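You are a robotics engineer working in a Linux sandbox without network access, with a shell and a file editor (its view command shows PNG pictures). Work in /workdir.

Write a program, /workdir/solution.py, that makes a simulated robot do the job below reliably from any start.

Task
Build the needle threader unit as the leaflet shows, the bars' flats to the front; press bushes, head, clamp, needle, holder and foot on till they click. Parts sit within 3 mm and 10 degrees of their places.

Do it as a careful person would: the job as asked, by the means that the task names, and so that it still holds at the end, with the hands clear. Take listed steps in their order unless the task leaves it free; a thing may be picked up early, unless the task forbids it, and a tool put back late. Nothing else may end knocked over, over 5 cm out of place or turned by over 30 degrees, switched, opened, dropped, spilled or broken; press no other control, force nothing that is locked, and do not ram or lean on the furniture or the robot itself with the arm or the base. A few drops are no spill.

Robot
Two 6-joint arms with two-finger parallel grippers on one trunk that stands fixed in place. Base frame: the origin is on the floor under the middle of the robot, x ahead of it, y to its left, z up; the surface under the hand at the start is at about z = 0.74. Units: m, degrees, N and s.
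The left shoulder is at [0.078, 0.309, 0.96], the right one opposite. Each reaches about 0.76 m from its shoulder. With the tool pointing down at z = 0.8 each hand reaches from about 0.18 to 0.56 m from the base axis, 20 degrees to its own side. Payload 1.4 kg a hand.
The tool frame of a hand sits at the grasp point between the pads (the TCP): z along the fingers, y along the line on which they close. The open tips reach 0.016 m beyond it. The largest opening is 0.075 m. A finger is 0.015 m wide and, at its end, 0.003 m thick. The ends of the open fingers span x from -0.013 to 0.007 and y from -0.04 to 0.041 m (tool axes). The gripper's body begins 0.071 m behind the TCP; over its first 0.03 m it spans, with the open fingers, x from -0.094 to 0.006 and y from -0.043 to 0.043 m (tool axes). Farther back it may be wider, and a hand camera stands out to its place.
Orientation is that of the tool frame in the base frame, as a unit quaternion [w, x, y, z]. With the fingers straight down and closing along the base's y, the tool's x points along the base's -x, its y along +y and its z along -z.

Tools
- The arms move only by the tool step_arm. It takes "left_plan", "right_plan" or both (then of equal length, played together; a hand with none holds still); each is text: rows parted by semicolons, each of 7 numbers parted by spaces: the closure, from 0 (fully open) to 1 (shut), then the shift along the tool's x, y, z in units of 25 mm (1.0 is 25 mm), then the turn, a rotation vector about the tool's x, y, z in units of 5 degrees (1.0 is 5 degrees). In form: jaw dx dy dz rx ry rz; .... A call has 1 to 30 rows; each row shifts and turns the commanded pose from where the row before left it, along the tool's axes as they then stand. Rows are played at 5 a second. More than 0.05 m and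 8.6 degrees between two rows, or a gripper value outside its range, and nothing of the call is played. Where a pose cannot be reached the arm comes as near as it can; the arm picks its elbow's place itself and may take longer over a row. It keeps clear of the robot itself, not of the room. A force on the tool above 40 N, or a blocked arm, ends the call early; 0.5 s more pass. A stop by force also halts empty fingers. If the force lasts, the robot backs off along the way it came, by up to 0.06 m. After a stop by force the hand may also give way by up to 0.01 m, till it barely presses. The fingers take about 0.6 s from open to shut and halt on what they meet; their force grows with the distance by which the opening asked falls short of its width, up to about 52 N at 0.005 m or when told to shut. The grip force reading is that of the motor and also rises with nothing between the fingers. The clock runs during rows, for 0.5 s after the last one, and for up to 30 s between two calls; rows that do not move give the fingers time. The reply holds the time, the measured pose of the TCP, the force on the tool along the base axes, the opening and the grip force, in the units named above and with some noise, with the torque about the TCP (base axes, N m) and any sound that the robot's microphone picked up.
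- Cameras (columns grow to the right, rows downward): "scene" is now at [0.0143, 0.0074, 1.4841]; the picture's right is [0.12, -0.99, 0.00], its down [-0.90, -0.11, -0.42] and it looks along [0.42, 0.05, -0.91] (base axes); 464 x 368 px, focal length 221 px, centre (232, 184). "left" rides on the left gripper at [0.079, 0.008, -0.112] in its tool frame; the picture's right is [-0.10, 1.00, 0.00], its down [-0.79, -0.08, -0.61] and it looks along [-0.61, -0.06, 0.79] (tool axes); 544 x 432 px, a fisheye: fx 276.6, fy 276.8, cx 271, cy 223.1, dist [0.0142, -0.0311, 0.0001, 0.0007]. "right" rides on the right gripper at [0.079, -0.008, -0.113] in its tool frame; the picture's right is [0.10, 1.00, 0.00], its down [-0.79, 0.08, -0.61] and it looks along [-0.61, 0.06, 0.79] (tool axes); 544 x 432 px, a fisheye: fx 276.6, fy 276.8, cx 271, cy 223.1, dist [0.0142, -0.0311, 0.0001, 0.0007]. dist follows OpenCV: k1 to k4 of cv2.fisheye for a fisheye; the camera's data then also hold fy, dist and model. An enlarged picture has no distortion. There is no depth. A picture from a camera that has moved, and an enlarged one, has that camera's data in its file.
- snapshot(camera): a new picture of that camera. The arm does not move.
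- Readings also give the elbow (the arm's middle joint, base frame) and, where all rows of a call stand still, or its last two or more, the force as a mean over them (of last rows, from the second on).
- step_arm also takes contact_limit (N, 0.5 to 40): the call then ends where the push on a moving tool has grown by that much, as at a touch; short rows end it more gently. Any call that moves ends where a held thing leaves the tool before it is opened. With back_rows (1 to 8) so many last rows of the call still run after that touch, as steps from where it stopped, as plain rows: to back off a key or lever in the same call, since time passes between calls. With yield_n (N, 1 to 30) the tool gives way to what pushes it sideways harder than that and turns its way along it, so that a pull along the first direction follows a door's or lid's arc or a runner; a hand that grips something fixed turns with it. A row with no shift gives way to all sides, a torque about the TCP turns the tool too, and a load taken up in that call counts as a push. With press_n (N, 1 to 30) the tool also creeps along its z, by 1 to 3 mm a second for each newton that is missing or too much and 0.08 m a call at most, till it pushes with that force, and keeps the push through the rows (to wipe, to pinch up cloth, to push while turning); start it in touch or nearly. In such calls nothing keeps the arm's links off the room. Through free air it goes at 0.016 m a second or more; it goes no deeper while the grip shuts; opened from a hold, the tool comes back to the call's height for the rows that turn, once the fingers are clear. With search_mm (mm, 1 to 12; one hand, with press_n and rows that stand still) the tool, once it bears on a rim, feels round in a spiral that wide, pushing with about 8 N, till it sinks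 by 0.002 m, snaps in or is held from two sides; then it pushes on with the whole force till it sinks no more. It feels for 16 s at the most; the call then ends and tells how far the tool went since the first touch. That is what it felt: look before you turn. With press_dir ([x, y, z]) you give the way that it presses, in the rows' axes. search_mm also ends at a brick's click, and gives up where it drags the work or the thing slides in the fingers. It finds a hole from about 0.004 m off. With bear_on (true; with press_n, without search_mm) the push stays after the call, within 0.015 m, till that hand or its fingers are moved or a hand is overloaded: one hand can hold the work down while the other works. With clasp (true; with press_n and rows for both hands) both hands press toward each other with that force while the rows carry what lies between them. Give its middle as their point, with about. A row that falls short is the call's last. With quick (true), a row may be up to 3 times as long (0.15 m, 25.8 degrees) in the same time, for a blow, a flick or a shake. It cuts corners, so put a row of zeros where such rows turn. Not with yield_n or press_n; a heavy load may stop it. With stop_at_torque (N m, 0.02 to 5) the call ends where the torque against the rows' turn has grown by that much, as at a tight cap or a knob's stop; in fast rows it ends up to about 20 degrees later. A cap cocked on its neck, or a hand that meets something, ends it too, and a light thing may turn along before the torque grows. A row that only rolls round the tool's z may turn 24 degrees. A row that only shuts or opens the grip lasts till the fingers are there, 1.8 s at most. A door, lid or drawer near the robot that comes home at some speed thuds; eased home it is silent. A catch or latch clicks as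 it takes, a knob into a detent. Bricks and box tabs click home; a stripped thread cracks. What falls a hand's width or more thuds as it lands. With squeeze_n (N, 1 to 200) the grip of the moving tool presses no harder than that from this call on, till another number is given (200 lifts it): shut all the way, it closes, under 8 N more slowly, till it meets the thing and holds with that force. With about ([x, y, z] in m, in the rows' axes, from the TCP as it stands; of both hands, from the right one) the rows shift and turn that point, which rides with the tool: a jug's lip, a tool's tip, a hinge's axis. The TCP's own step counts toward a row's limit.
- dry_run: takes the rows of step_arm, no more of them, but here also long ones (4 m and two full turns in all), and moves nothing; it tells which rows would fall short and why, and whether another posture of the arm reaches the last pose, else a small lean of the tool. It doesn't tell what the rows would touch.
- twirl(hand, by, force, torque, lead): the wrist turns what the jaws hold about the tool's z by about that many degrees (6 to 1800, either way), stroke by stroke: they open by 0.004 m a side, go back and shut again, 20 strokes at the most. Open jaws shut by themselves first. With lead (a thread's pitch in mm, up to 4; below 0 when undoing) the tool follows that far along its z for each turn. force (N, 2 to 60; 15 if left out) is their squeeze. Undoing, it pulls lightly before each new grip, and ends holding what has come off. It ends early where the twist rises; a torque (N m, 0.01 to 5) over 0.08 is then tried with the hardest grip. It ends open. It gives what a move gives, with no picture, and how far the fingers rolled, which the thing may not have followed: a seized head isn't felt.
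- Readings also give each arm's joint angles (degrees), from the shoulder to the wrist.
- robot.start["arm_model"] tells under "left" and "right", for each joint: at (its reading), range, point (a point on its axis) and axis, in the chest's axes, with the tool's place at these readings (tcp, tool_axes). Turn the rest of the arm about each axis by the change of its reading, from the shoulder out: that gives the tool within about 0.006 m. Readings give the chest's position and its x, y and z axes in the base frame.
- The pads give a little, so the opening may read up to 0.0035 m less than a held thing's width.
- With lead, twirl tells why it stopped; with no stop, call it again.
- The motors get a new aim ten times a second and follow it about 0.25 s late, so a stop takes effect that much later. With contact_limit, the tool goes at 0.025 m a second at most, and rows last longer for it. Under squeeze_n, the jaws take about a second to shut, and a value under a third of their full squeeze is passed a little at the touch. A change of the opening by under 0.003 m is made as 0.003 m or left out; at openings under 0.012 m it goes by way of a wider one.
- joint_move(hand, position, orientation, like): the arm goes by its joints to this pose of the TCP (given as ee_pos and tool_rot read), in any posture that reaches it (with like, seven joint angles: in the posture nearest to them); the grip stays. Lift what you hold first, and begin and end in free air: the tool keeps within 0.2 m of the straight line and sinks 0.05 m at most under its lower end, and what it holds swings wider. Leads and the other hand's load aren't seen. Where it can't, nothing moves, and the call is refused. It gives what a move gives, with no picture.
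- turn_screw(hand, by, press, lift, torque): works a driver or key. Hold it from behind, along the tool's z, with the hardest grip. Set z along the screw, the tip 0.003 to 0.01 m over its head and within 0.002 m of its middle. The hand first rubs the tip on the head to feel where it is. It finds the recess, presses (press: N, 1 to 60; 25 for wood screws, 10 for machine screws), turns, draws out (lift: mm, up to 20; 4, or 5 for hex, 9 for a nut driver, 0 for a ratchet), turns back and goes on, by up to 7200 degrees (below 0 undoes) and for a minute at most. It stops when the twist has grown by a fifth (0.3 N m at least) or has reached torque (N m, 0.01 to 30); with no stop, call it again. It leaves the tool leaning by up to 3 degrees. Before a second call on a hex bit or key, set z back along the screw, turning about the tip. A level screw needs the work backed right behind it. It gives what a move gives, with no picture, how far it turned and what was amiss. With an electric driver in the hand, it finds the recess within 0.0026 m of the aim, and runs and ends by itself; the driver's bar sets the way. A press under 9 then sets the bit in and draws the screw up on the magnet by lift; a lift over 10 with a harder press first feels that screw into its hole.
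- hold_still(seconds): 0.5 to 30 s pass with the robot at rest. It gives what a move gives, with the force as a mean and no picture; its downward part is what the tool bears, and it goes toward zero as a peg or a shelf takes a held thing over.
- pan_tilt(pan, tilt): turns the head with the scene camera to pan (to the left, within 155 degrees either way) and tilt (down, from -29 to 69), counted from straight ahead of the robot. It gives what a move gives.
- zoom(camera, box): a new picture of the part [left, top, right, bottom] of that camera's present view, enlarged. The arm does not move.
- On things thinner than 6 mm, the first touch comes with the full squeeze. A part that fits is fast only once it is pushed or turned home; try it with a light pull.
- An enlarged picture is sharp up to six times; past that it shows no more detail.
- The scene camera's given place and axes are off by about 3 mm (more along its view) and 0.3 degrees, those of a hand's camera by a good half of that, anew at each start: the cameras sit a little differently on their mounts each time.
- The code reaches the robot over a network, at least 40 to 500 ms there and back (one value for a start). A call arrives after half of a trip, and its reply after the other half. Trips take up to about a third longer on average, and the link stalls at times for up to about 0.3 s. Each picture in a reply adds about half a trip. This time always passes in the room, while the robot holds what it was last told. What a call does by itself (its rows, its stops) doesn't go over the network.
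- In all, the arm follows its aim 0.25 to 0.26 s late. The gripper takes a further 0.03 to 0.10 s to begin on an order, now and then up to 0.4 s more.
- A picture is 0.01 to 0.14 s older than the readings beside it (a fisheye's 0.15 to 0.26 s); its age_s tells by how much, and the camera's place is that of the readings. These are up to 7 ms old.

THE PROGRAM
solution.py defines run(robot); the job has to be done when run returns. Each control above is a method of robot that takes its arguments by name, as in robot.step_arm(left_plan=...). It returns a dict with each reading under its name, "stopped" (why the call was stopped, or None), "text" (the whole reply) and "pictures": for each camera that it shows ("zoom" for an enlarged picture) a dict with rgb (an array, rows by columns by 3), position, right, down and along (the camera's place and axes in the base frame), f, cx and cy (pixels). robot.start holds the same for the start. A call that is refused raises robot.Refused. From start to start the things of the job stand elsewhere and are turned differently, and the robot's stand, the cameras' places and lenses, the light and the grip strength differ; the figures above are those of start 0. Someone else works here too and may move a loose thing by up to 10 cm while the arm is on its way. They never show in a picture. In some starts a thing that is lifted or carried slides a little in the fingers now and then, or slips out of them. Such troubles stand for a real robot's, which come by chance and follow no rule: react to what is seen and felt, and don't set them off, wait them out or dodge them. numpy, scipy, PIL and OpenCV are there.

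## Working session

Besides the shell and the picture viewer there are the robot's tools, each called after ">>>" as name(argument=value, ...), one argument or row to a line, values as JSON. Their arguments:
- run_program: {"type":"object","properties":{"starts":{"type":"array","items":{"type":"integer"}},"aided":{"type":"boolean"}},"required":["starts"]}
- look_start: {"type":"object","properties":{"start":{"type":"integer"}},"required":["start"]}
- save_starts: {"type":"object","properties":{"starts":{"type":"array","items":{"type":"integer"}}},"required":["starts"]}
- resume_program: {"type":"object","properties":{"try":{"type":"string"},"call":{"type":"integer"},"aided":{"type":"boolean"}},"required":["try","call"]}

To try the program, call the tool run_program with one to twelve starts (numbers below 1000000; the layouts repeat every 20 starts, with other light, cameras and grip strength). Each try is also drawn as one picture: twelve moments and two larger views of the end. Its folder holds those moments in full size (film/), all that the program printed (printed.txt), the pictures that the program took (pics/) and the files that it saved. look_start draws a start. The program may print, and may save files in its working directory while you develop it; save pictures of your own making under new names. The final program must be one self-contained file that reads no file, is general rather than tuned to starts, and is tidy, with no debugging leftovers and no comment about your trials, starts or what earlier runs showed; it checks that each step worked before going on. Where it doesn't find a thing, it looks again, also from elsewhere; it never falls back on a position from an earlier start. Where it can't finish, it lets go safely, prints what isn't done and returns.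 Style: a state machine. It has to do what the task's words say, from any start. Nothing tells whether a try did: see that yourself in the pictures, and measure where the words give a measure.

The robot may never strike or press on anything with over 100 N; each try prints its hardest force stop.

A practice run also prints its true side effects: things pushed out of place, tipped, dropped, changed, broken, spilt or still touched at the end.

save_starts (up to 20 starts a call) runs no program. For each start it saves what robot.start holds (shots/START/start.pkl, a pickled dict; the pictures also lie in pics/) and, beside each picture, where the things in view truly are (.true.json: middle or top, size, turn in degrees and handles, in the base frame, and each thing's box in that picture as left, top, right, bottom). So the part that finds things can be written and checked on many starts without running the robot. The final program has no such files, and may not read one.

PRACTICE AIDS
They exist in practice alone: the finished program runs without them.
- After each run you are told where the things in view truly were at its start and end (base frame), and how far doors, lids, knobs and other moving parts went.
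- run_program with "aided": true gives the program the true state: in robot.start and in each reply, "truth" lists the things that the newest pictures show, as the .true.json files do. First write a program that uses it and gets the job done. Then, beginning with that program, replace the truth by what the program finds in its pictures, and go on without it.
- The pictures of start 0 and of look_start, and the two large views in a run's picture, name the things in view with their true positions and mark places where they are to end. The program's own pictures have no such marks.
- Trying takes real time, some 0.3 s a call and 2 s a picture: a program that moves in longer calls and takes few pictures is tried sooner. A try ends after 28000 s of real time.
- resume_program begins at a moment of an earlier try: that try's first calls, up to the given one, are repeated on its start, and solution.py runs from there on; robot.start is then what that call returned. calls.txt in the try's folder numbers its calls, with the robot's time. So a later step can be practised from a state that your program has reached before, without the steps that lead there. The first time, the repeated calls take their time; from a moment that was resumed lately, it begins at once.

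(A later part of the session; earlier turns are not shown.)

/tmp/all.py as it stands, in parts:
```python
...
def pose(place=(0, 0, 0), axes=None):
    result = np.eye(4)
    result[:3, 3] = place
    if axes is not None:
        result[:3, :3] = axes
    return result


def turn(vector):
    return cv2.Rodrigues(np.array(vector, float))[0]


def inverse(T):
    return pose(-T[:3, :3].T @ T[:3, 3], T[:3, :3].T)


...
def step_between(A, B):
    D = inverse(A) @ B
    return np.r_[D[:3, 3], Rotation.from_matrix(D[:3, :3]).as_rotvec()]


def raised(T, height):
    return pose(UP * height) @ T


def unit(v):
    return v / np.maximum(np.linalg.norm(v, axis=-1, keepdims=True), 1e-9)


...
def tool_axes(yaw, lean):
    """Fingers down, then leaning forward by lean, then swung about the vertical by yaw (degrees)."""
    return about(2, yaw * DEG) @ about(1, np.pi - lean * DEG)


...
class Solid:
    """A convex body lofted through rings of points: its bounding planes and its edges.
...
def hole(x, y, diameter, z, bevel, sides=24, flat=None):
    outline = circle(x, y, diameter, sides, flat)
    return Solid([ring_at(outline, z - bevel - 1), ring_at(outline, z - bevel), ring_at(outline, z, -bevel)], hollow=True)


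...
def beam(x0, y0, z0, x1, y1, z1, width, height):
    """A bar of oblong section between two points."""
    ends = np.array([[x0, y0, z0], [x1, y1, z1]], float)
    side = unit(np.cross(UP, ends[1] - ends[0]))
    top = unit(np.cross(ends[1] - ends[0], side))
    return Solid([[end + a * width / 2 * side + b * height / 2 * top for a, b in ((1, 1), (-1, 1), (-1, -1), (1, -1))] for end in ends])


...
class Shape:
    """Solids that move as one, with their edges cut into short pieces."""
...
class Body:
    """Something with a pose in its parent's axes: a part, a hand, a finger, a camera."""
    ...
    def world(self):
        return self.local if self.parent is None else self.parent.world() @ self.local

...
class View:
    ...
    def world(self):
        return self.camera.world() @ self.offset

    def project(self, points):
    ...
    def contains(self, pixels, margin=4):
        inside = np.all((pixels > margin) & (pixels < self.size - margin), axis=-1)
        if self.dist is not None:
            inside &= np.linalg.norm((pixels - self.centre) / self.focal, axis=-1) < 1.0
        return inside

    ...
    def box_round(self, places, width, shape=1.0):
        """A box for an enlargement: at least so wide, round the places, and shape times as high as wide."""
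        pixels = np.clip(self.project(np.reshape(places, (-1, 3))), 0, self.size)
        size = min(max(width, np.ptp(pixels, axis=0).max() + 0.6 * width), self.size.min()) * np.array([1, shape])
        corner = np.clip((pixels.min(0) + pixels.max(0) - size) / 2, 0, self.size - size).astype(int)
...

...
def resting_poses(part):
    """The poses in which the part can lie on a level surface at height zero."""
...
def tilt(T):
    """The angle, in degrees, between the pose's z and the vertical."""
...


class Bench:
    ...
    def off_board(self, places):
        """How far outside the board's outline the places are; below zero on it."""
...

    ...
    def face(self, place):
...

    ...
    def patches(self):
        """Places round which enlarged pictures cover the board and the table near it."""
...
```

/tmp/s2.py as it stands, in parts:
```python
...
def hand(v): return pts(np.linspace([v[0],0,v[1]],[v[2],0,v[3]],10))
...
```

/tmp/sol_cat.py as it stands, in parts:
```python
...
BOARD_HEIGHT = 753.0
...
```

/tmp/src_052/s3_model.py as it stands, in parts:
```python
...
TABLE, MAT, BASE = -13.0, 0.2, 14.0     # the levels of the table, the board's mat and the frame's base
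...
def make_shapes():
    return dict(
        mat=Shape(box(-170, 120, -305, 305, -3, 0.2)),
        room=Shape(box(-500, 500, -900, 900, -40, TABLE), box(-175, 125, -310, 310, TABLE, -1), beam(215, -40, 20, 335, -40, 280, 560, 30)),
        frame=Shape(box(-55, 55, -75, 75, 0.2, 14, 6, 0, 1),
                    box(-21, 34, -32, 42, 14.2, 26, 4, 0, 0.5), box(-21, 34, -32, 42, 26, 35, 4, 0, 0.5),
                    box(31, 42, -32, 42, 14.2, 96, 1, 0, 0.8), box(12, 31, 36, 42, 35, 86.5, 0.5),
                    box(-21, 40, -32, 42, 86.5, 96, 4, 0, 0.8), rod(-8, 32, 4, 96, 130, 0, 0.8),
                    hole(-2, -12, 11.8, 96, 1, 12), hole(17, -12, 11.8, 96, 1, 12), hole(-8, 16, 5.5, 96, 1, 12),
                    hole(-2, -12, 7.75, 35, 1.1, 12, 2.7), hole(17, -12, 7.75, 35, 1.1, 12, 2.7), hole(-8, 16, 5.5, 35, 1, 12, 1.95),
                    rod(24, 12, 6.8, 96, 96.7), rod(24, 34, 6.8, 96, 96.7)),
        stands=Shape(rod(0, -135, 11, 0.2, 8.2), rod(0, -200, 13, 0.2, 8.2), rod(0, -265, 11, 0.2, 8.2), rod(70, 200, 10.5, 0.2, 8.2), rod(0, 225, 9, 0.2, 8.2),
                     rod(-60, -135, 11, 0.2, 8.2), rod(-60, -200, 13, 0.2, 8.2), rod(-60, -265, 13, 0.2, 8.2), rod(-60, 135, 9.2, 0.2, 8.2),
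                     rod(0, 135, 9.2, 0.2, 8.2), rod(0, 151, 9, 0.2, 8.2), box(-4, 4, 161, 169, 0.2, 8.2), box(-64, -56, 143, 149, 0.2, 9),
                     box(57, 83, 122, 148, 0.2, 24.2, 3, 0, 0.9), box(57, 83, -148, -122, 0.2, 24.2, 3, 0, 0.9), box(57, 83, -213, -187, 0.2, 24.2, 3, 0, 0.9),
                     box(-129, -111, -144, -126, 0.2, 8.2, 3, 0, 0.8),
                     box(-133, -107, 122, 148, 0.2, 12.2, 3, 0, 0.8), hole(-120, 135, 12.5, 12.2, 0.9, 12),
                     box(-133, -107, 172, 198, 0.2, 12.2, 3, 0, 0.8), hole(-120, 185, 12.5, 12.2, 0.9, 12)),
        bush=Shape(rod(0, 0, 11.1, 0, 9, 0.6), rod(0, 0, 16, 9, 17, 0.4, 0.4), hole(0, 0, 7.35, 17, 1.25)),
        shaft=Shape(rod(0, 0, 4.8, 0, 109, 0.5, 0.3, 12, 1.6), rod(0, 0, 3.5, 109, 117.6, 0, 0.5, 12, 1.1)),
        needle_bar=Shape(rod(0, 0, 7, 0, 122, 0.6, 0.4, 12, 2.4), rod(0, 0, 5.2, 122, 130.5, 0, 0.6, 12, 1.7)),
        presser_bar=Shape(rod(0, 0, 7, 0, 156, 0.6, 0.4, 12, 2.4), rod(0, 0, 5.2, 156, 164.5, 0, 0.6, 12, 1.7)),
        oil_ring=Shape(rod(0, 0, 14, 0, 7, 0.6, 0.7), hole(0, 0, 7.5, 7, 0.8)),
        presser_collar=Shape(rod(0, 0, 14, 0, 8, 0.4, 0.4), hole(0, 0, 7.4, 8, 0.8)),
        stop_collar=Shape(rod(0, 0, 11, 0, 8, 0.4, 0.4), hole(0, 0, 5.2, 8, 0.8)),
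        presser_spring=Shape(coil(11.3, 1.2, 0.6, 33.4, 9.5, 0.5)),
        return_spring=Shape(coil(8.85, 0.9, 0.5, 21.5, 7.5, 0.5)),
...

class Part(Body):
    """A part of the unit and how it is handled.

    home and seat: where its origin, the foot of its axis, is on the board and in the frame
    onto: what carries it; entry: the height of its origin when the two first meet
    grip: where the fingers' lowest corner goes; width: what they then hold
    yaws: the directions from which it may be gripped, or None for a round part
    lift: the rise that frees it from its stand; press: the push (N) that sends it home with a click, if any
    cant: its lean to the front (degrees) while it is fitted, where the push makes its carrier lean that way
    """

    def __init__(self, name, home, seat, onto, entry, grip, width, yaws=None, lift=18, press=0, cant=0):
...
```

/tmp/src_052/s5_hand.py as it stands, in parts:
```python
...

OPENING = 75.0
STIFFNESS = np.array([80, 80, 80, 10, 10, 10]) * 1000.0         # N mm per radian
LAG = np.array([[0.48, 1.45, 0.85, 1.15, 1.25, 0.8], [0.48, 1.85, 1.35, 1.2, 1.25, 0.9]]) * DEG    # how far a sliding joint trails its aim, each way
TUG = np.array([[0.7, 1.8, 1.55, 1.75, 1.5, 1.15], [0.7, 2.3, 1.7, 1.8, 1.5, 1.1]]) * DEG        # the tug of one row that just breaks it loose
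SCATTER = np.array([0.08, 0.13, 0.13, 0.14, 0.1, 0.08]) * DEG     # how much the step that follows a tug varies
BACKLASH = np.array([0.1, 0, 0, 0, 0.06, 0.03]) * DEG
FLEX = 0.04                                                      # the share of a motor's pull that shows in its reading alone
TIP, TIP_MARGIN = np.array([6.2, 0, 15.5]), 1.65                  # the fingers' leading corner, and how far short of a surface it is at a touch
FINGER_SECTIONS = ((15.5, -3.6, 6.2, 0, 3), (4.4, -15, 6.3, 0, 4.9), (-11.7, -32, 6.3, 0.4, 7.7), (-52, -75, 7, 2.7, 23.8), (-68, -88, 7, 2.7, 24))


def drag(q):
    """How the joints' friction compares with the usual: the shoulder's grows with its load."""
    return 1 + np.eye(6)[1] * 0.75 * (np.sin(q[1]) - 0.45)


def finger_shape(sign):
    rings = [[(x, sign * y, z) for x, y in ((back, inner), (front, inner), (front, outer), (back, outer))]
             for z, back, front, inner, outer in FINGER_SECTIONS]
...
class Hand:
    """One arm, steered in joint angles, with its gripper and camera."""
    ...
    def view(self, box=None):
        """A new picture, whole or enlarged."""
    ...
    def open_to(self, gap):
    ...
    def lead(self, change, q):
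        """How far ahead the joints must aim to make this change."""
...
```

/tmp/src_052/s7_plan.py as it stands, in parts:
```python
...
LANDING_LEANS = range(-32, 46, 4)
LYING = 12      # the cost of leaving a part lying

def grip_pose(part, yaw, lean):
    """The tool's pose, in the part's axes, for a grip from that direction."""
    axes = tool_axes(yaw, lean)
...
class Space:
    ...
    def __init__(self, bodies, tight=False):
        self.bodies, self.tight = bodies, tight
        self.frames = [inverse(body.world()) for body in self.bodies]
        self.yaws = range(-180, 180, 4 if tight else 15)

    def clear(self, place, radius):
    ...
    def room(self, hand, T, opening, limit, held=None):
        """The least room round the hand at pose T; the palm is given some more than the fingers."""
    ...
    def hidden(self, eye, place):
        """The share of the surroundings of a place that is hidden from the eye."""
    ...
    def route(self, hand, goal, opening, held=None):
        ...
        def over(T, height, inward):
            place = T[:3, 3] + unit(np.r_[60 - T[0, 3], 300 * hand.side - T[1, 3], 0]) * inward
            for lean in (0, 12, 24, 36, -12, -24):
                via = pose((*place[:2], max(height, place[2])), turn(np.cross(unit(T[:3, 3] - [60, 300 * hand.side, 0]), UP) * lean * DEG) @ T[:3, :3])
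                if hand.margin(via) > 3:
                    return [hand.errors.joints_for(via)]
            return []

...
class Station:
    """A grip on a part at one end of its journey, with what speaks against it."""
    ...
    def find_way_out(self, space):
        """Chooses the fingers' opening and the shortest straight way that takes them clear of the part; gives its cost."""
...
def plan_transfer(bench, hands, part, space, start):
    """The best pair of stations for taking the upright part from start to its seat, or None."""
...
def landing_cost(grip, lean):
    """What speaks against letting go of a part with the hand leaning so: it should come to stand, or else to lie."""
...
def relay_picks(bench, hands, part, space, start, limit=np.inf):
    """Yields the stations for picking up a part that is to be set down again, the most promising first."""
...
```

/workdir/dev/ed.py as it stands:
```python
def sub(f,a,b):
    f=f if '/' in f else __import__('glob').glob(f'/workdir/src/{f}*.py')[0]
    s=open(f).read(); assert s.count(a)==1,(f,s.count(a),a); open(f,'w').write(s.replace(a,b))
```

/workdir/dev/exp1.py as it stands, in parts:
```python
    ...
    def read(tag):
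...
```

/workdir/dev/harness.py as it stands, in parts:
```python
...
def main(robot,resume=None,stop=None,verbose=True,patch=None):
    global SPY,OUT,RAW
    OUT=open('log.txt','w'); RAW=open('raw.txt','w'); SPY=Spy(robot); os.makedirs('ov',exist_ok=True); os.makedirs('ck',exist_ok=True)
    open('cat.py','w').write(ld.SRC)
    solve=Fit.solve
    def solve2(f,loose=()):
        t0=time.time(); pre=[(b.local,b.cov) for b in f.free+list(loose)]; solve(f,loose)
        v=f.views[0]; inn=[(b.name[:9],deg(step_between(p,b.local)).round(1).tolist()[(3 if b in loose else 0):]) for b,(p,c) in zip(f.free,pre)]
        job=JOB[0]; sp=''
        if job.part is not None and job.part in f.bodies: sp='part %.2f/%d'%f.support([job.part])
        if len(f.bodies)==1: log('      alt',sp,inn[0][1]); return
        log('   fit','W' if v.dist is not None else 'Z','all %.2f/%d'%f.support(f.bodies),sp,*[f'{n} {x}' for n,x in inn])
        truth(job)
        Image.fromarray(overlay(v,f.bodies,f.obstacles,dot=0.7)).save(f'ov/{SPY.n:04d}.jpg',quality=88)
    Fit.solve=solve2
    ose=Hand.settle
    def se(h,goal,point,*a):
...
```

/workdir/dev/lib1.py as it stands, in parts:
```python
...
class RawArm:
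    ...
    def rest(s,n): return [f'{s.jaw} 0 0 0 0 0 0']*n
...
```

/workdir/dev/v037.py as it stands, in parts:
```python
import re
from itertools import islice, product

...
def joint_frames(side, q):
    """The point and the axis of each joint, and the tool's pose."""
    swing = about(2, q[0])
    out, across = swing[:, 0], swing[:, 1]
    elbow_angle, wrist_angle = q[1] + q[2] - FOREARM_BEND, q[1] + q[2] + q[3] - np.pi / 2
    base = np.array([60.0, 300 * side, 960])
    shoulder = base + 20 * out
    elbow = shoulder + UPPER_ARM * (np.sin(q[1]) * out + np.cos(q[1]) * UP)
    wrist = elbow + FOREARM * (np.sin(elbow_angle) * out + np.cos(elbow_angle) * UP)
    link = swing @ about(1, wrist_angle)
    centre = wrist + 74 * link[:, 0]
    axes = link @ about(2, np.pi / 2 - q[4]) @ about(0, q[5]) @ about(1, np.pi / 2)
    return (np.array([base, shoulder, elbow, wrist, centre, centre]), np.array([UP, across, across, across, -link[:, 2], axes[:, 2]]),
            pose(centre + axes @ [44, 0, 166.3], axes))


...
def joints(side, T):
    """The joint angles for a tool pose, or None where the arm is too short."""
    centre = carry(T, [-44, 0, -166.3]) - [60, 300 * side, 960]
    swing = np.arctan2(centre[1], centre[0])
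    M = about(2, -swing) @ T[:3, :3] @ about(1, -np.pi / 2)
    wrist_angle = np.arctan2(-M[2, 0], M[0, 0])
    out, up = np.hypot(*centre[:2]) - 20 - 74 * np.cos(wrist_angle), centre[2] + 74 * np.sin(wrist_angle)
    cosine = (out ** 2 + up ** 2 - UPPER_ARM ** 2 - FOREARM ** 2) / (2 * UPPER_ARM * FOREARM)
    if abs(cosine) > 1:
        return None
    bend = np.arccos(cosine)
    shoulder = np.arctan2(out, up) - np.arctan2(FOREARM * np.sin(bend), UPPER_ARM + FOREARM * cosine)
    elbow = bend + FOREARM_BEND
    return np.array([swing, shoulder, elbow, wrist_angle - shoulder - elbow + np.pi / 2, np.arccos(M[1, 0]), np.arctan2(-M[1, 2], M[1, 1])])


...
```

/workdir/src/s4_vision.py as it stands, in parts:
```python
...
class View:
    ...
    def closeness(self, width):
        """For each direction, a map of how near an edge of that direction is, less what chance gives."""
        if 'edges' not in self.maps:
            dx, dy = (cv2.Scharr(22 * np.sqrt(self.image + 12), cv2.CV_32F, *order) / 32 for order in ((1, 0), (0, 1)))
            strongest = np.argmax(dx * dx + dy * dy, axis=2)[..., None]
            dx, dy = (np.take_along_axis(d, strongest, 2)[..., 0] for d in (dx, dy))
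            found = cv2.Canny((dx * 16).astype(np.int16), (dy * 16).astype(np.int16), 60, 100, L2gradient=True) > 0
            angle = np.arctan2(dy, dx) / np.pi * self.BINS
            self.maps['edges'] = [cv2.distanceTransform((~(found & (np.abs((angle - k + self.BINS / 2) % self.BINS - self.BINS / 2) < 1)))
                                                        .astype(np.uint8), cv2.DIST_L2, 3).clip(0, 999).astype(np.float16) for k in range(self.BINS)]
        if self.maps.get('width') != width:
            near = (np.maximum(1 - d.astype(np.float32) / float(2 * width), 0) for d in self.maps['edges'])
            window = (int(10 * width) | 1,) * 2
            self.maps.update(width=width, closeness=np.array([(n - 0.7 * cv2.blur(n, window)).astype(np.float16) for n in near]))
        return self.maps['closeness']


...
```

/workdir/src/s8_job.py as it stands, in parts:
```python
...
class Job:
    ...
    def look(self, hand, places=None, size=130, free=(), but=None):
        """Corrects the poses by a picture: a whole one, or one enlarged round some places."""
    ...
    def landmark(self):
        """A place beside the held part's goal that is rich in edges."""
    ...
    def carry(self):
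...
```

```bash
cd /workdir; grep -n '.\{141,\}' src/s[0-9]*.py | cut -c1-260; grep -n "relay_picks\|\.force\b" src/*.py dev/*.py | cut -c1-140
```

```text
src/s3_model.py:20:        stands=Shape(rod(0, -135, 11, 0.2, 8.2), rod(0, -200, 13, 0.2, 8.2), rod(0, -265, 11, 0.2, 8.2), rod(70, 200, 10.5, 0.2, 8.2), rod(0, 225, 9, 0.2, 8.2),
src/s3_model.py:23:                     box(57, 83, 122, 148, 0.2, 24.2, 3, 0, 0.9), box(57, 83, -148, -122, 0.2, 24.2, 3, 0, 0.9), box(57, 83, -213, -187, 0.2, 24.2, 3, 0, 0.9),
src/s3_model.py:36:        lever=Shape(box(-6.3, 6.3, -6.5, 21.5, 0, 8, 6, 0.4, 0.5), box(-6, 6, 20.5, 36, 0, 9.8, 1.3, 1, 1), hole(0, 0, 5.55, 8, 0.6, 12), hole(0, 16, 5, 8, 0.6, 12)),
src/s3_model.py:38:                   beam(-0.6, -12, 4.6, 12.8, -19.8, 4.6, 2.6, 6.4), box(7.5, 13.4, -22.4, -17.7, 8, 11.8), box(-4.4, -2.6, -12.3, -7.1, 5, 10.8)),
src/s3_model.py:42:        holder=Shape(box(-6, 6, -6, 6, 0, 9, 1, 0.4, 0), box(-12.9, 5.9, -6, 6, 9, 14, 0.7, 0.4, 0.5), rod(-7.5, 0, 6, 14, 19.5, 0, 0.6, 12, 2),
src/s3_model.py:44:        foot=Shape(box(-5.5, 5.5, -5.9, 5.9, 0, 7, 1), box(-6.7, 10.7, -7.8, 7.8, 7, 8.7), box(-15.9, -6.6, 2.5, 7.8, 7, 8.7), box(-15.9, -6.6, -7.8, -2.5, 7, 8.7),
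src/s4_vision.py:71:                cv2.fillConvexPoly(mask, cv2.convexHull(self.project(carry(body.world(), solid.points)).clip(-3000, 3000).astype(np.int32)), 1)
src/s4_vision.py:149:                                                        .astype(np.uint8), cv2.DIST_L2, 3).clip(0, 999).astype(np.float16) for k in range(self.BINS)]
src/s5_hand.py:7:LAG = np.array([[0.48, 1.45, 0.85, 1.15, 1.25, 0.8], [0.48, 1.85, 1.35, 1.2, 1.25, 0.9]]) * DEG    # how far a sliding joint trails its aim, each way
src/s5_hand.py:8:TUG = np.array([[0.7, 1.8, 1.55, 1.75, 1.5, 1.15], [0.7, 2.3, 1.7, 1.8, 1.5, 1.1]]) * DEG        # the tug of one row that just breaks it loose
src/s5_hand.py:12:TIP, TIP_MARGIN = np.array([6.2, 0, 15.5]), 1.65                  # the fingers' leading corner, and how far short of a surface it is at a touch
src/s5_hand.py:13:FINGER_SECTIONS = ((15.5, -3.6, 6.2, 0, 3), (4.4, -15, 6.3, 0, 4.9), (-11.7, -32, 6.3, 0.4, 7.7), (-52, -75, 7, 2.7, 23.8), (-68, -88, 7, 2.7, 24))
src/s5_hand.py:237:        return [start + 0.8 * self.lead(end - start, start)] + [start + lead + (end - start) * (s + s * s * (3 - 2 * s)) / 2 for s in shares[1:]] + [end + lead]
src/s5_hand.py:242:            self.lag[row] = np.clip(self.lag[row] + 0.45 * sign * (end - self.q) * (sign * change > 0.4 * DEG), 0.4 * LAG[row], 1.8 * LAG[row])
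src/s6_bench.py:15:        if stable and not (part.reversible and down[2] > 0.9) and all(abs(down[2] + T[2, 2]) > 0.2 if part.yaws is None else -down @ T[2, :3] < 0.9 for T in poses):
src/s6_bench.py:22:    up = min((rest[2, :3] for rest in resting_poses(part)), key=lambda up: abs(tilt(T) - np.arccos(up[2].clip(-1, 1)) / DEG) if part.yaws is None else -up @ T[2, :3])
src/s6_bench.py:55:        self.on_deck = Body('tower and label', np.eye(4), self.frame, Shape(*shapes['frame'].solids[1:], box(-50, -39, -51, 51, BASE, BASE + 0.1)))
src/s6_bench.py:78:        return min((other for other in self.parts if other.press and other.done), key=lambda other: np.linalg.norm((other.seat - part.seat)[:2, 3]))
src/s6_bench.py:110:            count, labels, stats, _ = cv2.connectedComponentsWithStats(((green - red > limit * (green + red)) & (green > 1.1 * blue)).astype(np.uint8))
src/s6_bench.py:146:            view.maps['contrast'] = np.clip(np.maximum(np.abs(light) / 0.3, np.linalg.norm(change - light[..., None], axis=2) / 0.16) - 0.5, 0, 1)
src/s6_bench.py:215:            for place in [place for place in places if self.off_board(place) < 110 and carry(inverse(self.board.local), place)[0] < 190][:10]:
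src/s7_plan.py:25:        return all(body.shape.distance(carry(back, [place]), radius) >= radius for body, back in zip(self.bodies, self.frames) if body.name != 'room')
src/s7_plan.py:46:        return np.any([body.shape.hides(carry(back, points), carry(back, eye)) for body, back in zip(self.bodies, self.frames)], axis=0).mean()
src/s7_plan.py:69:                via = pose((*place[:2], max(height, place[2])), turn(np.cross(unit(T[:3, 3] - [60, 300 * hand.side, 0]), UP) * lean * DEG) @ T[:3, :3])
src/s7_plan.py:100:                self.cost = (4 * np.exp(-(margin - 3) / 7) + (10 if fitting else 2) * stretch + ((q[4] - np.pi / 2) / DEG / 50) ** 2 + (q[5] / DEG / 80) ** 2
src/s7_plan.py:102:                             + sum(1.5 for T in part.failures if np.abs(step_between(T, self.tool) / np.repeat([15, 7 * DEG], 3)).max() < 1))
src/s7_plan.py:141:            self.cost += self.find_way_out(space) + 4 * sum(space.hidden(carry(T, hand.mount[:3, 3]), carry(T @ inverse(self.grip), self.part.grip))
src/s7_plan.py:162:            places = [Station(hand, part, seat, grip_pose(part, yaw, lean), part.gate + 12, True) for yaw in part.yaws or range(-180, 180, 15)]
src/s7_plan.py:177:            middle = np.minimum(part.grip + 2.4 * UP, part.shape.bounds[1] - 3.4 * UP) if abs(start[:3, 2] @ axes[:, 1]) < 0.5 else sum(part.shape.bounds) / 2
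src/s7_plan.py:202:    spots = [spot for spot in carry(bench.board.local, np.mgrid[-155:101:25, -275:276:25, 0:1].reshape(3, -1).T + 0.2 * UP) if space.clear(spot + 6 * UP, radius)]
src/s7_plan.py:212:                    pairs.append((landing_cost(grip, lean) + np.linalg.norm(spot - handy) / 100, pick, Station(hand, part, place, grip, 20)))
src/s7_plan.py:217:                if plan_transfer(bench, hands, part, space, rest) if tilt(rest) < 15 else any(relay_picks(bench, hands, part, space, rest, LYING)):
src/s8_job.py:94:        fit = self.look(hand, None if whole else [part.world()[:3, 3] + 8 * UP, self.landmark()], 130 if self.place.fitting else 200, [part])
src/s8_job.py:150:                yield [hand.view(whole.box_round(place, 220)) for place in self.bench.patches() if whole.contains(whole.project(place))], hand.screens
src/s8_job.py:163:            here, there = (min(spaces[1].room(hand, T, gap, 8) for gap in np.linspace(hand.gap, opening, 5)) for T in (hand.tool.local, goal))
src/s5_hand.py:125:        self.force = np.array(reply.get(self.name + '_mean force', reply[self.name + '_force']))
src/s7_plan.py:190:def relay_picks(bench, hands, part, space, start, limit=np.inf):
src/s7_plan.py:203:    for pick in islice(relay_picks(bench, hands, part, space, start), 6):
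src/s7_plan.py:217:                if plan_transfer(bench, hands, part, space, rest) if tilt(rest) < 15 else any(relay_picks(bench, hands, p
dev/harness.py:86:        d=JOB[0].depth(); T=h.tool.local; owi(h,r); log('   wiggle',r,'depth %.1f -> %.1f'%(d,JOB[0].depth()),h.tool.local
dev/harness.py:90:        d=np.linalg.norm(goal[:3,3]-h.tool.local[:3,3]); osl(h,goal,*a,**k); log('   slide %.0f'%d,'miss',deg(h.miss(goal,
dev/harness.py:98:                j=JOB[0]; W=j.part.world(); log('     push depth %.1f'%j.depth(),'xy',(W[:3,3]-j.bench.seat_place(j.part))
dev/harness.py:99:        finally: pickle.dump(dict(side=h.side,a0=a0,q0=q0,aims=np.array(aims),q=h.q.copy(),t0=t0,t=SPY.t,state=NOW[0],by=s
dev/touch.py:28:                log('TOUCH',hand.name,lean,round(yaw),*out,hand.force,'cam',(inverse(hand.mount)@hand.camera.local)[:3,3].ro
dev/v037.py:783:        self.force = np.array(reply.get(self.name + '_mean force', reply[self.name + '_force']))
dev/v037.py:1351:def relay_picks(bench, hands, part, space, start, limit=np.inf):
dev/v037.py:1364:    for pick in islice(relay_picks(bench, hands, part, space, start), 6):
dev/v037.py:1378:                if plan_transfer(bench, hands, part, space, rest) if tilt(rest) < 15 else any(relay_picks(bench, hands, par
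```

```bash
cd /workdir/dev && python3 - <<'E'
from ed import sub
sub('s1','import re\n','''"""Builds the needle threader unit in the leaflet's order.

The head's camera finds the board. From then on the edges of a model of the kit are fitted to
the pictures of the hands' cameras; that tells where each hand truly is and how it holds a
part. The state machine, Job, takes one part after the other: it finds the part, grips it,
lines it up over its seat, lowers or presses it home, and checks that it is there.
"""
import re
''')
sub('s1','''    return (np.array([base, shoulder, elbow, wrist, centre, centre]), np.array([UP, across, across, across, -link[:, 2], axes[:, 2]]),
            pose(centre + axes @ [44, 0, 166.3], axes))''','''    return (np.array([base, shoulder, elbow, wrist, centre, centre]),
            np.array([UP, across, across, across, -link[:, 2], axes[:, 2]]),
            pose(centre + axes @ [44, 0, 166.3], axes))''')
sub('s1','''    return np.array([swing, shoulder, elbow, wrist_angle - shoulder - elbow + np.pi / 2, np.arccos(M[1, 0]), np.arctan2(-M[1, 2], M[1, 1])])''',
'''    return np.array([swing, shoulder, elbow, wrist_angle - shoulder - elbow + np.pi / 2,
                     np.arccos(M[1, 0]), np.arctan2(-M[1, 2], M[1, 1])])''')
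s=open('/workdir/src/s3_model.py').read()
a=s.index("        stands=Shape("); b=s.index("        bush=Shape(")
s=s[:a]+'''        stands=Shape(rod(0, -135, 11, 0.2, 8.2), rod(0, -200, 13, 0.2, 8.2), rod(0, -265, 11, 0.2, 8.2),
                     rod(70, 200, 10.5, 0.2, 8.2), rod(0, 225, 9, 0.2, 8.2),
                     rod(-60, -135, 11, 0.2, 8.2), rod(-60, -200, 13, 0.2, 8.2), rod(-60, -265, 13, 0.2, 8.2),
                     rod(-60, 135, 9.2, 0.2, 8.2), rod(0, 135, 9.2, 0.2, 8.2), rod(0, 151, 9, 0.2, 8.2),
                     box(-4, 4, 161, 169, 0.2, 8.2), box(-64, -56, 143, 149, 0.2, 9),
                     box(57, 83, 122, 148, 0.2, 24.2, 3, 0, 0.9), box(57, 83, -148, -122, 0.2, 24.2, 3, 0, 0.9),
                     box(57, 83, -213, -187, 0.2, 24.2, 3, 0, 0.9), box(-129, -111, -144, -126, 0.2, 8.2, 3, 0, 0.8),
                     box(-133, -107, 122, 148, 0.2, 12.2, 3, 0, 0.8), hole(-120, 135, 12.5, 12.2, 0.9, 12),
                     box(-133, -107, 172, 198, 0.2, 12.2, 3, 0, 0.8), hole(-120, 185, 12.5, 12.2, 0.9, 12)),
'''+s[b:]
a=s.index("        lever=Shape("); b=s.index("    )\n\n\nclass Part")
s=s[:a]+'''        lever=Shape(box(-6.3, 6.3, -6.5, 21.5, 0, 8, 6, 0.4, 0.5), box(-6, 6, 20.5, 36, 0, 9.8, 1.3, 1, 1),
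                    hole(0, 0, 5.55, 8, 0.6, 12), hole(0, 16, 5, 8, 0.6, 12)),
        head=Shape(rod(0, 0, 8.8, 0, 11.9, 0.3, 0.3), box(-3.4, 2.9, 3.6, 15, 0.9, 12, 0.8, 0.7, 0.7),
                   box(-1.3, 1.4, -13.2, -4, 1.4, 8.2), beam(-0.6, -12, 4.6, 12.8, -19.8, 4.6, 2.6, 6.4),
                   box(7.5, 13.4, -22.4, -17.7, 8, 11.8), box(-4.4, -2.6, -12.3, -7.1, 5, 10.8)),
        clamp=Shape(box(-5, 5, -6.5, 6.5, 0, 9, 1.3, 0.3, 0.3), box(-5, 5, -6.5, 6.5, 9, 17.9, 1.3, 0, 0.3),
                    hole(0, 0, 2.4, 17.9, 1.6, 8), pin(0, 12.9, 4, -13.4, -6.5), pin(0, 12.9, 7.1, -18.5, -13.4)),
        needle=Shape(rod(0, 0, 2, 0, 12.7, 0.2, 0.3), rod(0, 0, 1, 12.7, 37.7, 0, 0.4)),
        holder=Shape(box(-6, 6, -6, 6, 0, 9, 1, 0.4, 0), box(-12.9, 5.9, -6, 6, 9, 14, 0.7, 0.4, 0.5),
                     rod(-7.5, 0, 6, 14, 19.5, 0, 0.6, 12, 2), box(5.8, 9.5, -2, 2, 4, 13, 0.5, 0.4, 0.4)),
        foot=Shape(box(-5.5, 5.5, -5.9, 5.9, 0, 7, 1), box(-6.7, 10.7, -7.8, 7.8, 7, 8.7),
                   box(-15.9, -6.6, 2.5, 7.8, 7, 8.7), box(-15.9, -6.6, -7.8, -2.5, 7, 8.7),
                   beam(-15.5, 5.15, 8, -21.1, 5.15, 4.8, 5.2, 2), beam(-15.5, -5.15, 8, -21.1, -5.15, 4.8, 5.2, 2)),
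'''+s[b:]
open('/workdir/src/s3_model.py','w').write(s)
sub('s3','''        room=Shape(box(-500, 500, -900, 900, -40, TABLE), box(-175, 125, -310, 310, TABLE, -1), beam(215, -40, 20, 335, -40, 280, 560, 30)),''',
'''        room=Shape(box(-500, 500, -900, 900, -40, TABLE), box(-175, 125, -310, 310, TABLE, -1),
                   beam(215, -40, 20, 335, -40, 280, 560, 30)),''')
sub('s4','''                cv2.fillConvexPoly(mask, cv2.convexHull(self.project(carry(body.world(), solid.points)).clip(-3000, 3000).astype(np.int32)), 1)''',
'''                pixels = self.project(carry(body.world(), solid.points)).clip(-3000, 3000)
                cv2.fillConvexPoly(mask, cv2.convexHull(pixels.astype(np.int32)), 1)''')
sub('s4','''            self.maps['edges'] = [cv2.distanceTransform((~(found & (np.abs((angle - k + self.BINS / 2) % self.BINS - self.BINS / 2) < 1)))
                                                        .astype(np.uint8), cv2.DIST_L2, 3).clip(0, 999).astype(np.float16) for k in range(self.BINS)]''',
'''            masks = (found & (np.abs((angle - k + self.BINS / 2) % self.BINS - self.BINS / 2) < 1) for k in range(self.BINS))
            self.maps['edges'] = [cv2.distanceTransform((~mask).astype(np.uint8), cv2.DIST_L2, 3).clip(0, 999).astype(np.float16)
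                                  for mask in masks]''')
s=open('/workdir/src/s5_hand.py').read()
a=s.index("OPENING = 75.0"); b=s.index("def drag(q)")
s=s[:a]+'''OPENING = 75.0
STIFFNESS = np.array([80, 80, 80, 10, 10, 10]) * 1000.0         # N mm per radian
SCATTER = np.array([0.08, 0.13, 0.13, 0.14, 0.1, 0.08]) * DEG   # how much the step that follows a tug varies
BACKLASH = np.array([0.1, 0, 0, 0, 0.06, 0.03]) * DEG
FLEX = 0.04                         # the share of a motor's pull that shows in its reading alone
TIP = np.array([6.2, 0, 15.5])      # the fingers' leading corner
TIP_MARGIN = 1.65                   # how far short of a surface that corner is at a touch

# How far a sliding joint trails its aim, and the tug of one row that just breaks it loose; each way.
LAG = np.array([[0.48, 1.45, 0.85, 1.15, 1.25, 0.8], [0.48, 1.85, 1.35, 1.2, 1.25, 0.9]]) * DEG
TUG = np.array([[0.7, 1.8, 1.55, 1.75, 1.5, 1.15], [0.7, 2.3, 1.7, 1.8, 1.5, 1.1]]) * DEG

# Sections through a finger: their z, the x of its back and its front, the y of its inner and its outer face.
FINGER_SECTIONS = ((15.5, -3.6, 6.2, 0, 3), (4.4, -15, 6.3, 0, 4.9), (-11.7, -32, 6.3, 0.4, 7.7),
                   (-52, -75, 7, 2.7, 23.8), (-68, -88, 7, 2.7, 24))


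'''+s[b:]
open('/workdir/src/s5_hand.py','w').write(s)
sub('s5','''        self.force = np.array(reply.get(self.name + '_mean force', reply[self.name + '_force']))
''','')
sub('s5','''        return [start + 0.8 * self.lead(end - start, start)] + [start + lead + (end - start) * (s + s * s * (3 - 2 * s)) / 2 for s in shares[1:]] + [end + lead]''',
'''        eased = [start + lead + (end - start) * (s + s * s * (3 - 2 * s)) / 2 for s in shares[1:]]
        return [start + 0.8 * self.lead(end - start, start), *eased, end + lead]''')
sub('s5','''            self.lag[row] = np.clip(self.lag[row] + 0.45 * sign * (end - self.q) * (sign * change > 0.4 * DEG), 0.4 * LAG[row], 1.8 * LAG[row])''',
'''            short = sign * (end - self.q) * (sign * change > 0.4 * DEG)
            self.lag[row] = np.clip(self.lag[row] + 0.45 * short, 0.4 * LAG[row], 1.8 * LAG[row])''')
sub('s6','''        if stable and not (part.reversible and down[2] > 0.9) and all(abs(down[2] + T[2, 2]) > 0.2 if part.yaws is None else -down @ T[2, :3] < 0.9 for T in poses):''',
'''        novel = all(abs(down[2] + T[2, 2]) > 0.2 if part.yaws is None else -down @ T[2, :3] < 0.9 for T in poses)
        if stable and novel and not (part.reversible and down[2] > 0.9):''')
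sub('s6','''    up = min((rest[2, :3] for rest in resting_poses(part)), key=lambda up: abs(tilt(T) - np.arccos(up[2].clip(-1, 1)) / DEG) if part.yaws is None else -up @ T[2, :3])''',
'''    rests = resting_poses(part)
    up = min(rests, key=lambda rest: abs(tilt(T) - tilt(rest)) if part.yaws is None else -rest[2, :3] @ T[2, :3])[2, :3]''')
sub('s6','''        self.on_deck = Body('tower and label', np.eye(4), self.frame, Shape(*shapes['frame'].solids[1:], box(-50, -39, -51, 51, BASE, BASE + 0.1)))''',
'''        label = box(-50, -39, -51, 51, BASE, BASE + 0.1)
        self.on_deck = Body('tower and label', np.eye(4), self.frame, Shape(*shapes['frame'].solids[1:], label))''')
sub('s6','''        return min((other for other in self.parts if other.press and other.done), key=lambda other: np.linalg.norm((other.seat - part.seat)[:2, 3]))''',
'''        fitted = [other for other in self.parts if other.press and other.done]
        return min(fitted, key=lambda other: np.linalg.norm((other.seat - part.seat)[:2, 3]))''')
sub('s6','''            count, labels, stats, _ = cv2.connectedComponentsWithStats(((green - red > limit * (green + red)) & (green > 1.1 * blue)).astype(np.uint8))''',
'''            mask = (green - red > limit * (green + red)) & (green > 1.1 * blue)
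            _, labels, stats, _ = cv2.connectedComponentsWithStats(mask.astype(np.uint8))''')
sub('s6','''            view.maps['contrast'] = np.clip(np.maximum(np.abs(light) / 0.3, np.linalg.norm(change - light[..., None], axis=2) / 0.16) - 0.5, 0, 1)''',
'''            colour = np.linalg.norm(change - light[..., None], axis=2)
            view.maps['contrast'] = np.clip(np.maximum(np.abs(light) / 0.3, colour / 0.16) - 0.5, 0, 1)''')
sub('s6','''            for place in [place for place in places if self.off_board(place) < 110 and carry(inverse(self.board.local), place)[0] < 190][:10]:''',
'''            places = [place for place in places if self.off_board(place) < 110 and carry(inverse(self.board.local), place)[0] < 190]
            for place in places[:10]:''')
sub('s7','''LYING = 12      # the cost of leaving a part lying

def''','''LYING = 12      # the cost of leaving a part lying


def''')
sub('s7','''        self.frames = [inverse(body.world()) for body in self.bodies]
''','''        self.placed = [(body, inverse(body.world())) for body in bodies]
''')
sub('s7','''        return all(body.shape.distance(carry(back, [place]), radius) >= radius for body, back in zip(self.bodies, self.frames) if body.name != 'room')''',
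'''        return all(body.shape.distance(carry(back, [place]), radius) >= radius for body, back in self.placed if body.name != 'room')''')
s=open('/workdir/src/s7_plan.py').read().replace('zip(self.bodies, self.frames)','self.placed').replace('relay_picks(bench, hands','relay_picks(hands')
open('/workdir/src/s7_plan.py','w').write(s)
sub('s7','''            for lean in (0, 12, 24, 36, -12, -24):
                via = pose((*place[:2], max(height, place[2])), turn(np.cross(unit(T[:3, 3] - [60, 300 * hand.side, 0]), UP) * lean * DEG) @ T[:3, :3])''',
'''            axis = np.cross(unit(T[:3, 3] - [60, 300 * hand.side, 0]), UP)
            for lean in (0, 12, 24, 36, -12, -24):
                via = pose((*place[:2], max(height, place[2])), turn(axis * lean * DEG) @ T[:3, :3])''')
sub('s7','''                self.cost = (4 * np.exp(-(margin - 3) / 7) + (10 if fitting else 2) * stretch + ((q[4] - np.pi / 2) / DEG / 50) ** 2 + (q[5] / DEG / 80) ** 2
                             + np.sum((strain[3:] / (12 * DEG)) ** 2) + np.linalg.norm(self.tool[:2, 3] - [60, 300 * hand.side]) / 400
                             + sum(1.5 for T in part.failures if np.abs(step_between(T, self.tool) / np.repeat([15, 7 * DEG], 3)).max() < 1))''',
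'''                wrist = ((q[4] - np.pi / 2) / DEG / 50) ** 2 + (q[5] / DEG / 80) ** 2 + np.sum((strain[3:] / (12 * DEG)) ** 2)
                distance = np.linalg.norm(self.tool[:2, 3] - [60, 300 * hand.side])
                failures = sum(np.abs(step_between(T, self.tool) / np.repeat([15, 7 * DEG], 3)).max() < 1 for T in part.failures)
                self.cost = 4 * np.exp(-(margin - 3) / 7) + (10 if fitting else 2) * stretch + wrist + distance / 400 + 1.5 * failures''')
sub('s7','''            self.cost += self.find_way_out(space) + 4 * sum(space.hidden(carry(T, hand.mount[:3, 3]), carry(T @ inverse(self.grip), self.part.grip))
                                                            for T in (raised(self.tool, self.rise), self.tool))''',
'''            hidden = sum(space.hidden(carry(T, hand.mount[:3, 3]), carry(T @ inverse(self.grip), self.part.grip))
                         for T in (raised(self.tool, self.rise), self.tool))
            self.cost += self.find_way_out(space) + 4 * hidden''')
sub('s7','''            places = [Station(hand, part, seat, grip_pose(part, yaw, lean), part.gate + 12, True) for yaw in part.yaws or range(-180, 180, 15)]''',
'''            places = [Station(hand, part, seat, grip_pose(part, yaw, lean), part.gate + 12, True)
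                      for yaw in part.yaws or range(-180, 180, 15)]''')
sub('s7','''            middle = np.minimum(part.grip + 2.4 * UP, part.shape.bounds[1] - 3.4 * UP) if abs(start[:3, 2] @ axes[:, 1]) < 0.5 else sum(part.shape.bounds) / 2''',
'''            if abs(start[:3, 2] @ axes[:, 1]) < 0.5:
                middle = np.minimum(part.grip + 2.4 * UP, part.shape.bounds[1] - 3.4 * UP)
            else:
                middle = sum(part.shape.bounds) / 2''')
sub('s7','''    spots = [spot for spot in carry(bench.board.local, np.mgrid[-155:101:25, -275:276:25, 0:1].reshape(3, -1).T + 0.2 * UP) if space.clear(spot + 6 * UP, radius)]''',
'''    grid = np.mgrid[-155:101:25, -275:276:25, 0:1].reshape(3, -1).T + MAT * UP
    spots = [spot for spot in carry(bench.board.local, grid) if space.clear(spot + 6 * UP, radius)]''')
sub('s7','''                    pairs.append((landing_cost(grip, lean) + np.linalg.norm(spot - handy) / 100, pick, Station(hand, part, place, grip, 20)))''',
'''                    cost = landing_cost(grip, lean) + np.linalg.norm(spot - handy) / 100
                    pairs.append((cost, pick, Station(hand, part, place, grip, 20)))''')
sub('s7','''                if plan_transfer(bench, hands, part, space, rest) if tilt(rest) < 15 else any(relay_picks(hands, part, space, rest, LYING)):
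                    return pick, place''','''                if tilt(rest) < 15:
                    onward = plan_transfer(bench, hands, part, space, rest)
                else:
                    onward = any(relay_picks(hands, part, space, rest, LYING))
                if onward:
                    return pick, place''')
sub('s8','''        fit = self.look(hand, None if whole else [part.world()[:3, 3] + 8 * UP, self.landmark()], 130 if self.place.fitting else 200, [part])''',
'''        places = None if whole else [part.world()[:3, 3] + 8 * UP, self.landmark()]
        fit = self.look(hand, places, 130 if self.place.fitting else 200, [part])''')
sub('s8','''                yield [hand.view(whole.box_round(place, 220)) for place in self.bench.patches() if whole.contains(whole.project(place))], hand.screens''',
'''                places = [place for place in self.bench.patches() if whole.contains(whole.project(place))]
                yield [hand.view(whole.box_round(place, 220)) for place in places], hand.screens''')
sub('s8','''            here, there = (min(spaces[1].room(hand, T, gap, 8) for gap in np.linspace(hand.gap, opening, 5)) for T in (hand.tool.local, goal))
            if here >= there:
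                opening = hand.open_to(opening)
''','''            gaps = np.linspace(hand.gap, opening, 5)
            here, there = (min(spaces[1].room(hand, T, gap, 8) for gap in gaps) for T in (hand.tool.local, goal))
            if here >= there:
                hand.open_to(opening)
                opening = None
''')
s=open('harness.py').read()
s=s.replace("    solve=Fit.solve\n","    solve=Fit.solve\n    ota=Hand.take\n    def ta(h,reply): ota(h,reply); h.force=np.array(reply.get(h.name+'_mean force',reply[h.name+'_force']))\n    Hand.take=ta\n")
open('harness.py','w').write(s)
E
cd /workdir; grep -n '.\{136,\}' src/s[0-9]*.py | cut -c1-200; diff -r src /tmp/src_052 | grep -c '^<'
```

```text
src/s2_shapes.py:99:    return Solid([[end + a * width / 2 * side + b * height / 2 * top for a, b in ((1, 1), (-1, 1), (-1, -1), (1, -1))] for end in ends])
src/s4_vision.py:224:                u, v = (np.clip(pixels[:, k] + steps.astype(np.float32) @ rates[:, k].T, 0, view.size[k] - 1).astype(int) for k in (0, 1))
src/s5_hand.py:175:        return self.robot.step_arm(**{self.name + '_plan': '; '.join(' '.join(f'{value:.5f}' for value in row) for row in rows)}, **options)
src/s5_hand.py:207:        reply = self.robot.joint_move(hand=self.name, position=list(T[:3, 3] / 1000), orientation=[w, x, y, z], like=list(self.posture))
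src/s6_bench.py:225:        return [place for k, place in enumerate(places) if all(np.linalg.norm(place[:3, 3] - better[:3, 3]) > 22 for better in places[:k])]
src/s7_plan.py:203:        picks += [(cost + off / 2, pick, pick) for hand in hands if cost < limit for pick in [Station(hand, part, start, grip, part.lift)]]
src/s8_job.py:46:        """Fits the hand's pose, and those of the free parts, to a new picture; gives None where the bench does not bear the fit out."""
src/s8_job.py:141:        return [pose((min(x - 70, 380), max(y * hand.side + across, 10) * hand.side, BOARD_HEIGHT + height), tool_axes(yaw * hand.side, 15))
109
```

```bash
cd /workdir/dev && python3 - <<'E'
from ed import sub
sub('s2','''    return Solid([[end + a * width / 2 * side + b * height / 2 * top for a, b in ((1, 1), (-1, 1), (-1, -1), (1, -1))] for end in ends])''',
'''    section = np.array([(1, 1), (-1, 1), (-1, -1), (1, -1)]) @ [width / 2 * side, height / 2 * top]
    return Solid([end + section for end in ends])''')
sub('s4','''                u, v = (np.clip(pixels[:, k] + steps.astype(np.float32) @ rates[:, k].T, 0, view.size[k] - 1).astype(int) for k in (0, 1))''',
'''                u, v = (np.clip(pixels[:, k] + steps.astype(np.float32) @ rates[:, k].T, 0, view.size[k] - 1).astype(int)
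                        for k in (0, 1))''')
sub('s5','''        return self.robot.step_arm(**{self.name + '_plan': '; '.join(' '.join(f'{value:.5f}' for value in row) for row in rows)}, **options)''',
'''        plan = '; '.join(' '.join(f'{value:.5f}' for value in row) for row in rows)
        return self.robot.step_arm(**{self.name + '_plan': plan}, **options)''')
sub('s5','''        reply = self.robot.joint_move(hand=self.name, position=list(T[:3, 3] / 1000), orientation=[w, x, y, z], like=list(self.posture))''',
'''        reply = self.robot.joint_move(hand=self.name, position=list(T[:3, 3] / 1000), orientation=[w, x, y, z],
                                      like=list(self.posture))''')
sub('s6','''        return [place for k, place in enumerate(places) if all(np.linalg.norm(place[:3, 3] - better[:3, 3]) > 22 for better in places[:k])]''',
'''        return [place for k, place in enumerate(places)
                if all(np.linalg.norm(place[:3, 3] - better[:3, 3]) > 22 for better in places[:k])]''')
sub('s7','''        picks += [(cost + off / 2, pick, pick) for hand in hands if cost < limit for pick in [Station(hand, part, start, grip, part.lift)]]''',
'''        stations = [Station(hand, part, start, grip, part.lift) for hand in hands if cost < limit]
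        picks += [(cost + off / 2, pick, pick) for pick in stations]''')
sub('s8','''        """Fits the hand's pose, and those of the free parts, to a new picture; gives None where the bench does not bear the fit out."""''',
'''        """Fits the poses of the hand and the free parts to a new picture; gives None where the bench does not bear the fit out."""''')
sub('s8','''        return [pose((min(x - 70, 380), max(y * hand.side + across, 10) * hand.side, BOARD_HEIGHT + height), tool_axes(yaw * hand.side, 15))
                for across''','''        return [pose((min(x - 70, 380), max(y * hand.side + across, 10) * hand.side, BOARD_HEIGHT + height),
                     tool_axes(yaw * hand.side, 15))
                for across''')
E
cd /workdir; cat dev/ck.py; cat dev/ld.py | head -30; ls runs/052_start493/ck | grep plan_front
```

```text
import sys; sys.path.insert(0,'/workdir/dev')
import ld, harness
from ld import *
def load(path):
    harness.SPY=None
    j=harness.U(open(path,'rb')).load()[0]; harness.upgrade(j); return j
def worst(sp,h,T,op,held=None):
    pieces=[('f',f.shape,T@pose((0,s*op/2,0))) for f,s in zip(h.fingers,(1,-1))]+[('palm',h.tool.shape,T)]+([('held',held.shape,T@held.local)] if held else [])
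    return min((round(float(bd.shape.gap(s,bk@pl,40))-(5 if n=='palm' else 0),1),n,bd.name) for n,s,pl in pieces for bd,bk in zip(sp.bodies,sp.frames))
import glob,pickle,json,time,sys
from PIL import Image, ImageDraw
SRC=''.join(open(f).read() for f in sorted(glob.glob('/workdir/src/s[0-9]*.py')))
open('/tmp/sol_cat.py','w').write(SRC)
exec(compile(SRC,'/tmp/sol_cat.py','exec'))
np.set_printoptions(precision=2,suppress=True,linewidth=200)
def overlay(view,bodies,obst=None,scale=1,dot=0,col=None,gain=1):
    im=cv2.resize(np.clip(view.rgb*float(gain),0,255).astype(np.uint8),None,fx=scale,fy=scale,interpolation=cv2.INTER_CUBIC)
    s=view.samples(bodies,bodies if obst is None else obst)
    if len(s['owner']):
        u=view.project(s['points'])
        pl,st=view.edges_across(*view.linearise(s['points'],s['along'],[],[])[:2],4)
        hit=(st*(np.abs(pl)<1.25)).sum(1)>0.3
        for p,h in zip(u*scale-0.5,hit):
            c=col or ((0,255,0) if h else (255,0,0))
            if dot: cv2.circle(im,(int(p[0]*16),int(p[1]*16)),int(dot*16),c,-1,cv2.LINE_AA,4)
            else: im[int(round(p[1])),int(round(p[0]))]=c
    return im
def tile(ims,cols,path,labels=None):
    H=max(i.shape[0] for i in ims);W=max(i.shape[1] for i in ims)
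    M=np.zeros((H*((len(ims)+cols-1)//cols),W*cols,3),np.uint8)
    for k,i in enumerate(ims):
        y,x=(k//cols)*H,(k%cols)*W; M[y:y+i.shape[0],x:x+i.shape[1]]=i
        cv2.putText(M,str(labels[k] if labels else k),(x+3,y+14),0,0.5,(255,0,255),1,cv2.LINE_AA)
    Image.fromarray(M).save(path)
def kit_bodies(place,shapes=None):
    S=shapes or make_shapes(); kit=Body('kit',pose(place))
    return kit,[Body(n,pose(HOMES.get(n,(0,0,0))),kit,s) for n,s in S.items() if n in HOMES or n in('mat','frame','stands')]
def group_views(g,sel=None):
    C=camera_pose(g['pics'][0][1]); tool=Body('h',C@pose((0,0,130))); cam=Body('c',pose((0,0,-130)),tool); tool.cov=spread(6,3.5)
0110_plan_front_bush.pkl
0134_plan_front_bush.pkl
0140_plan_front_bush.pkl
0180_plan_front_bush.pkl
0213_plan_front_bush.pkl
```

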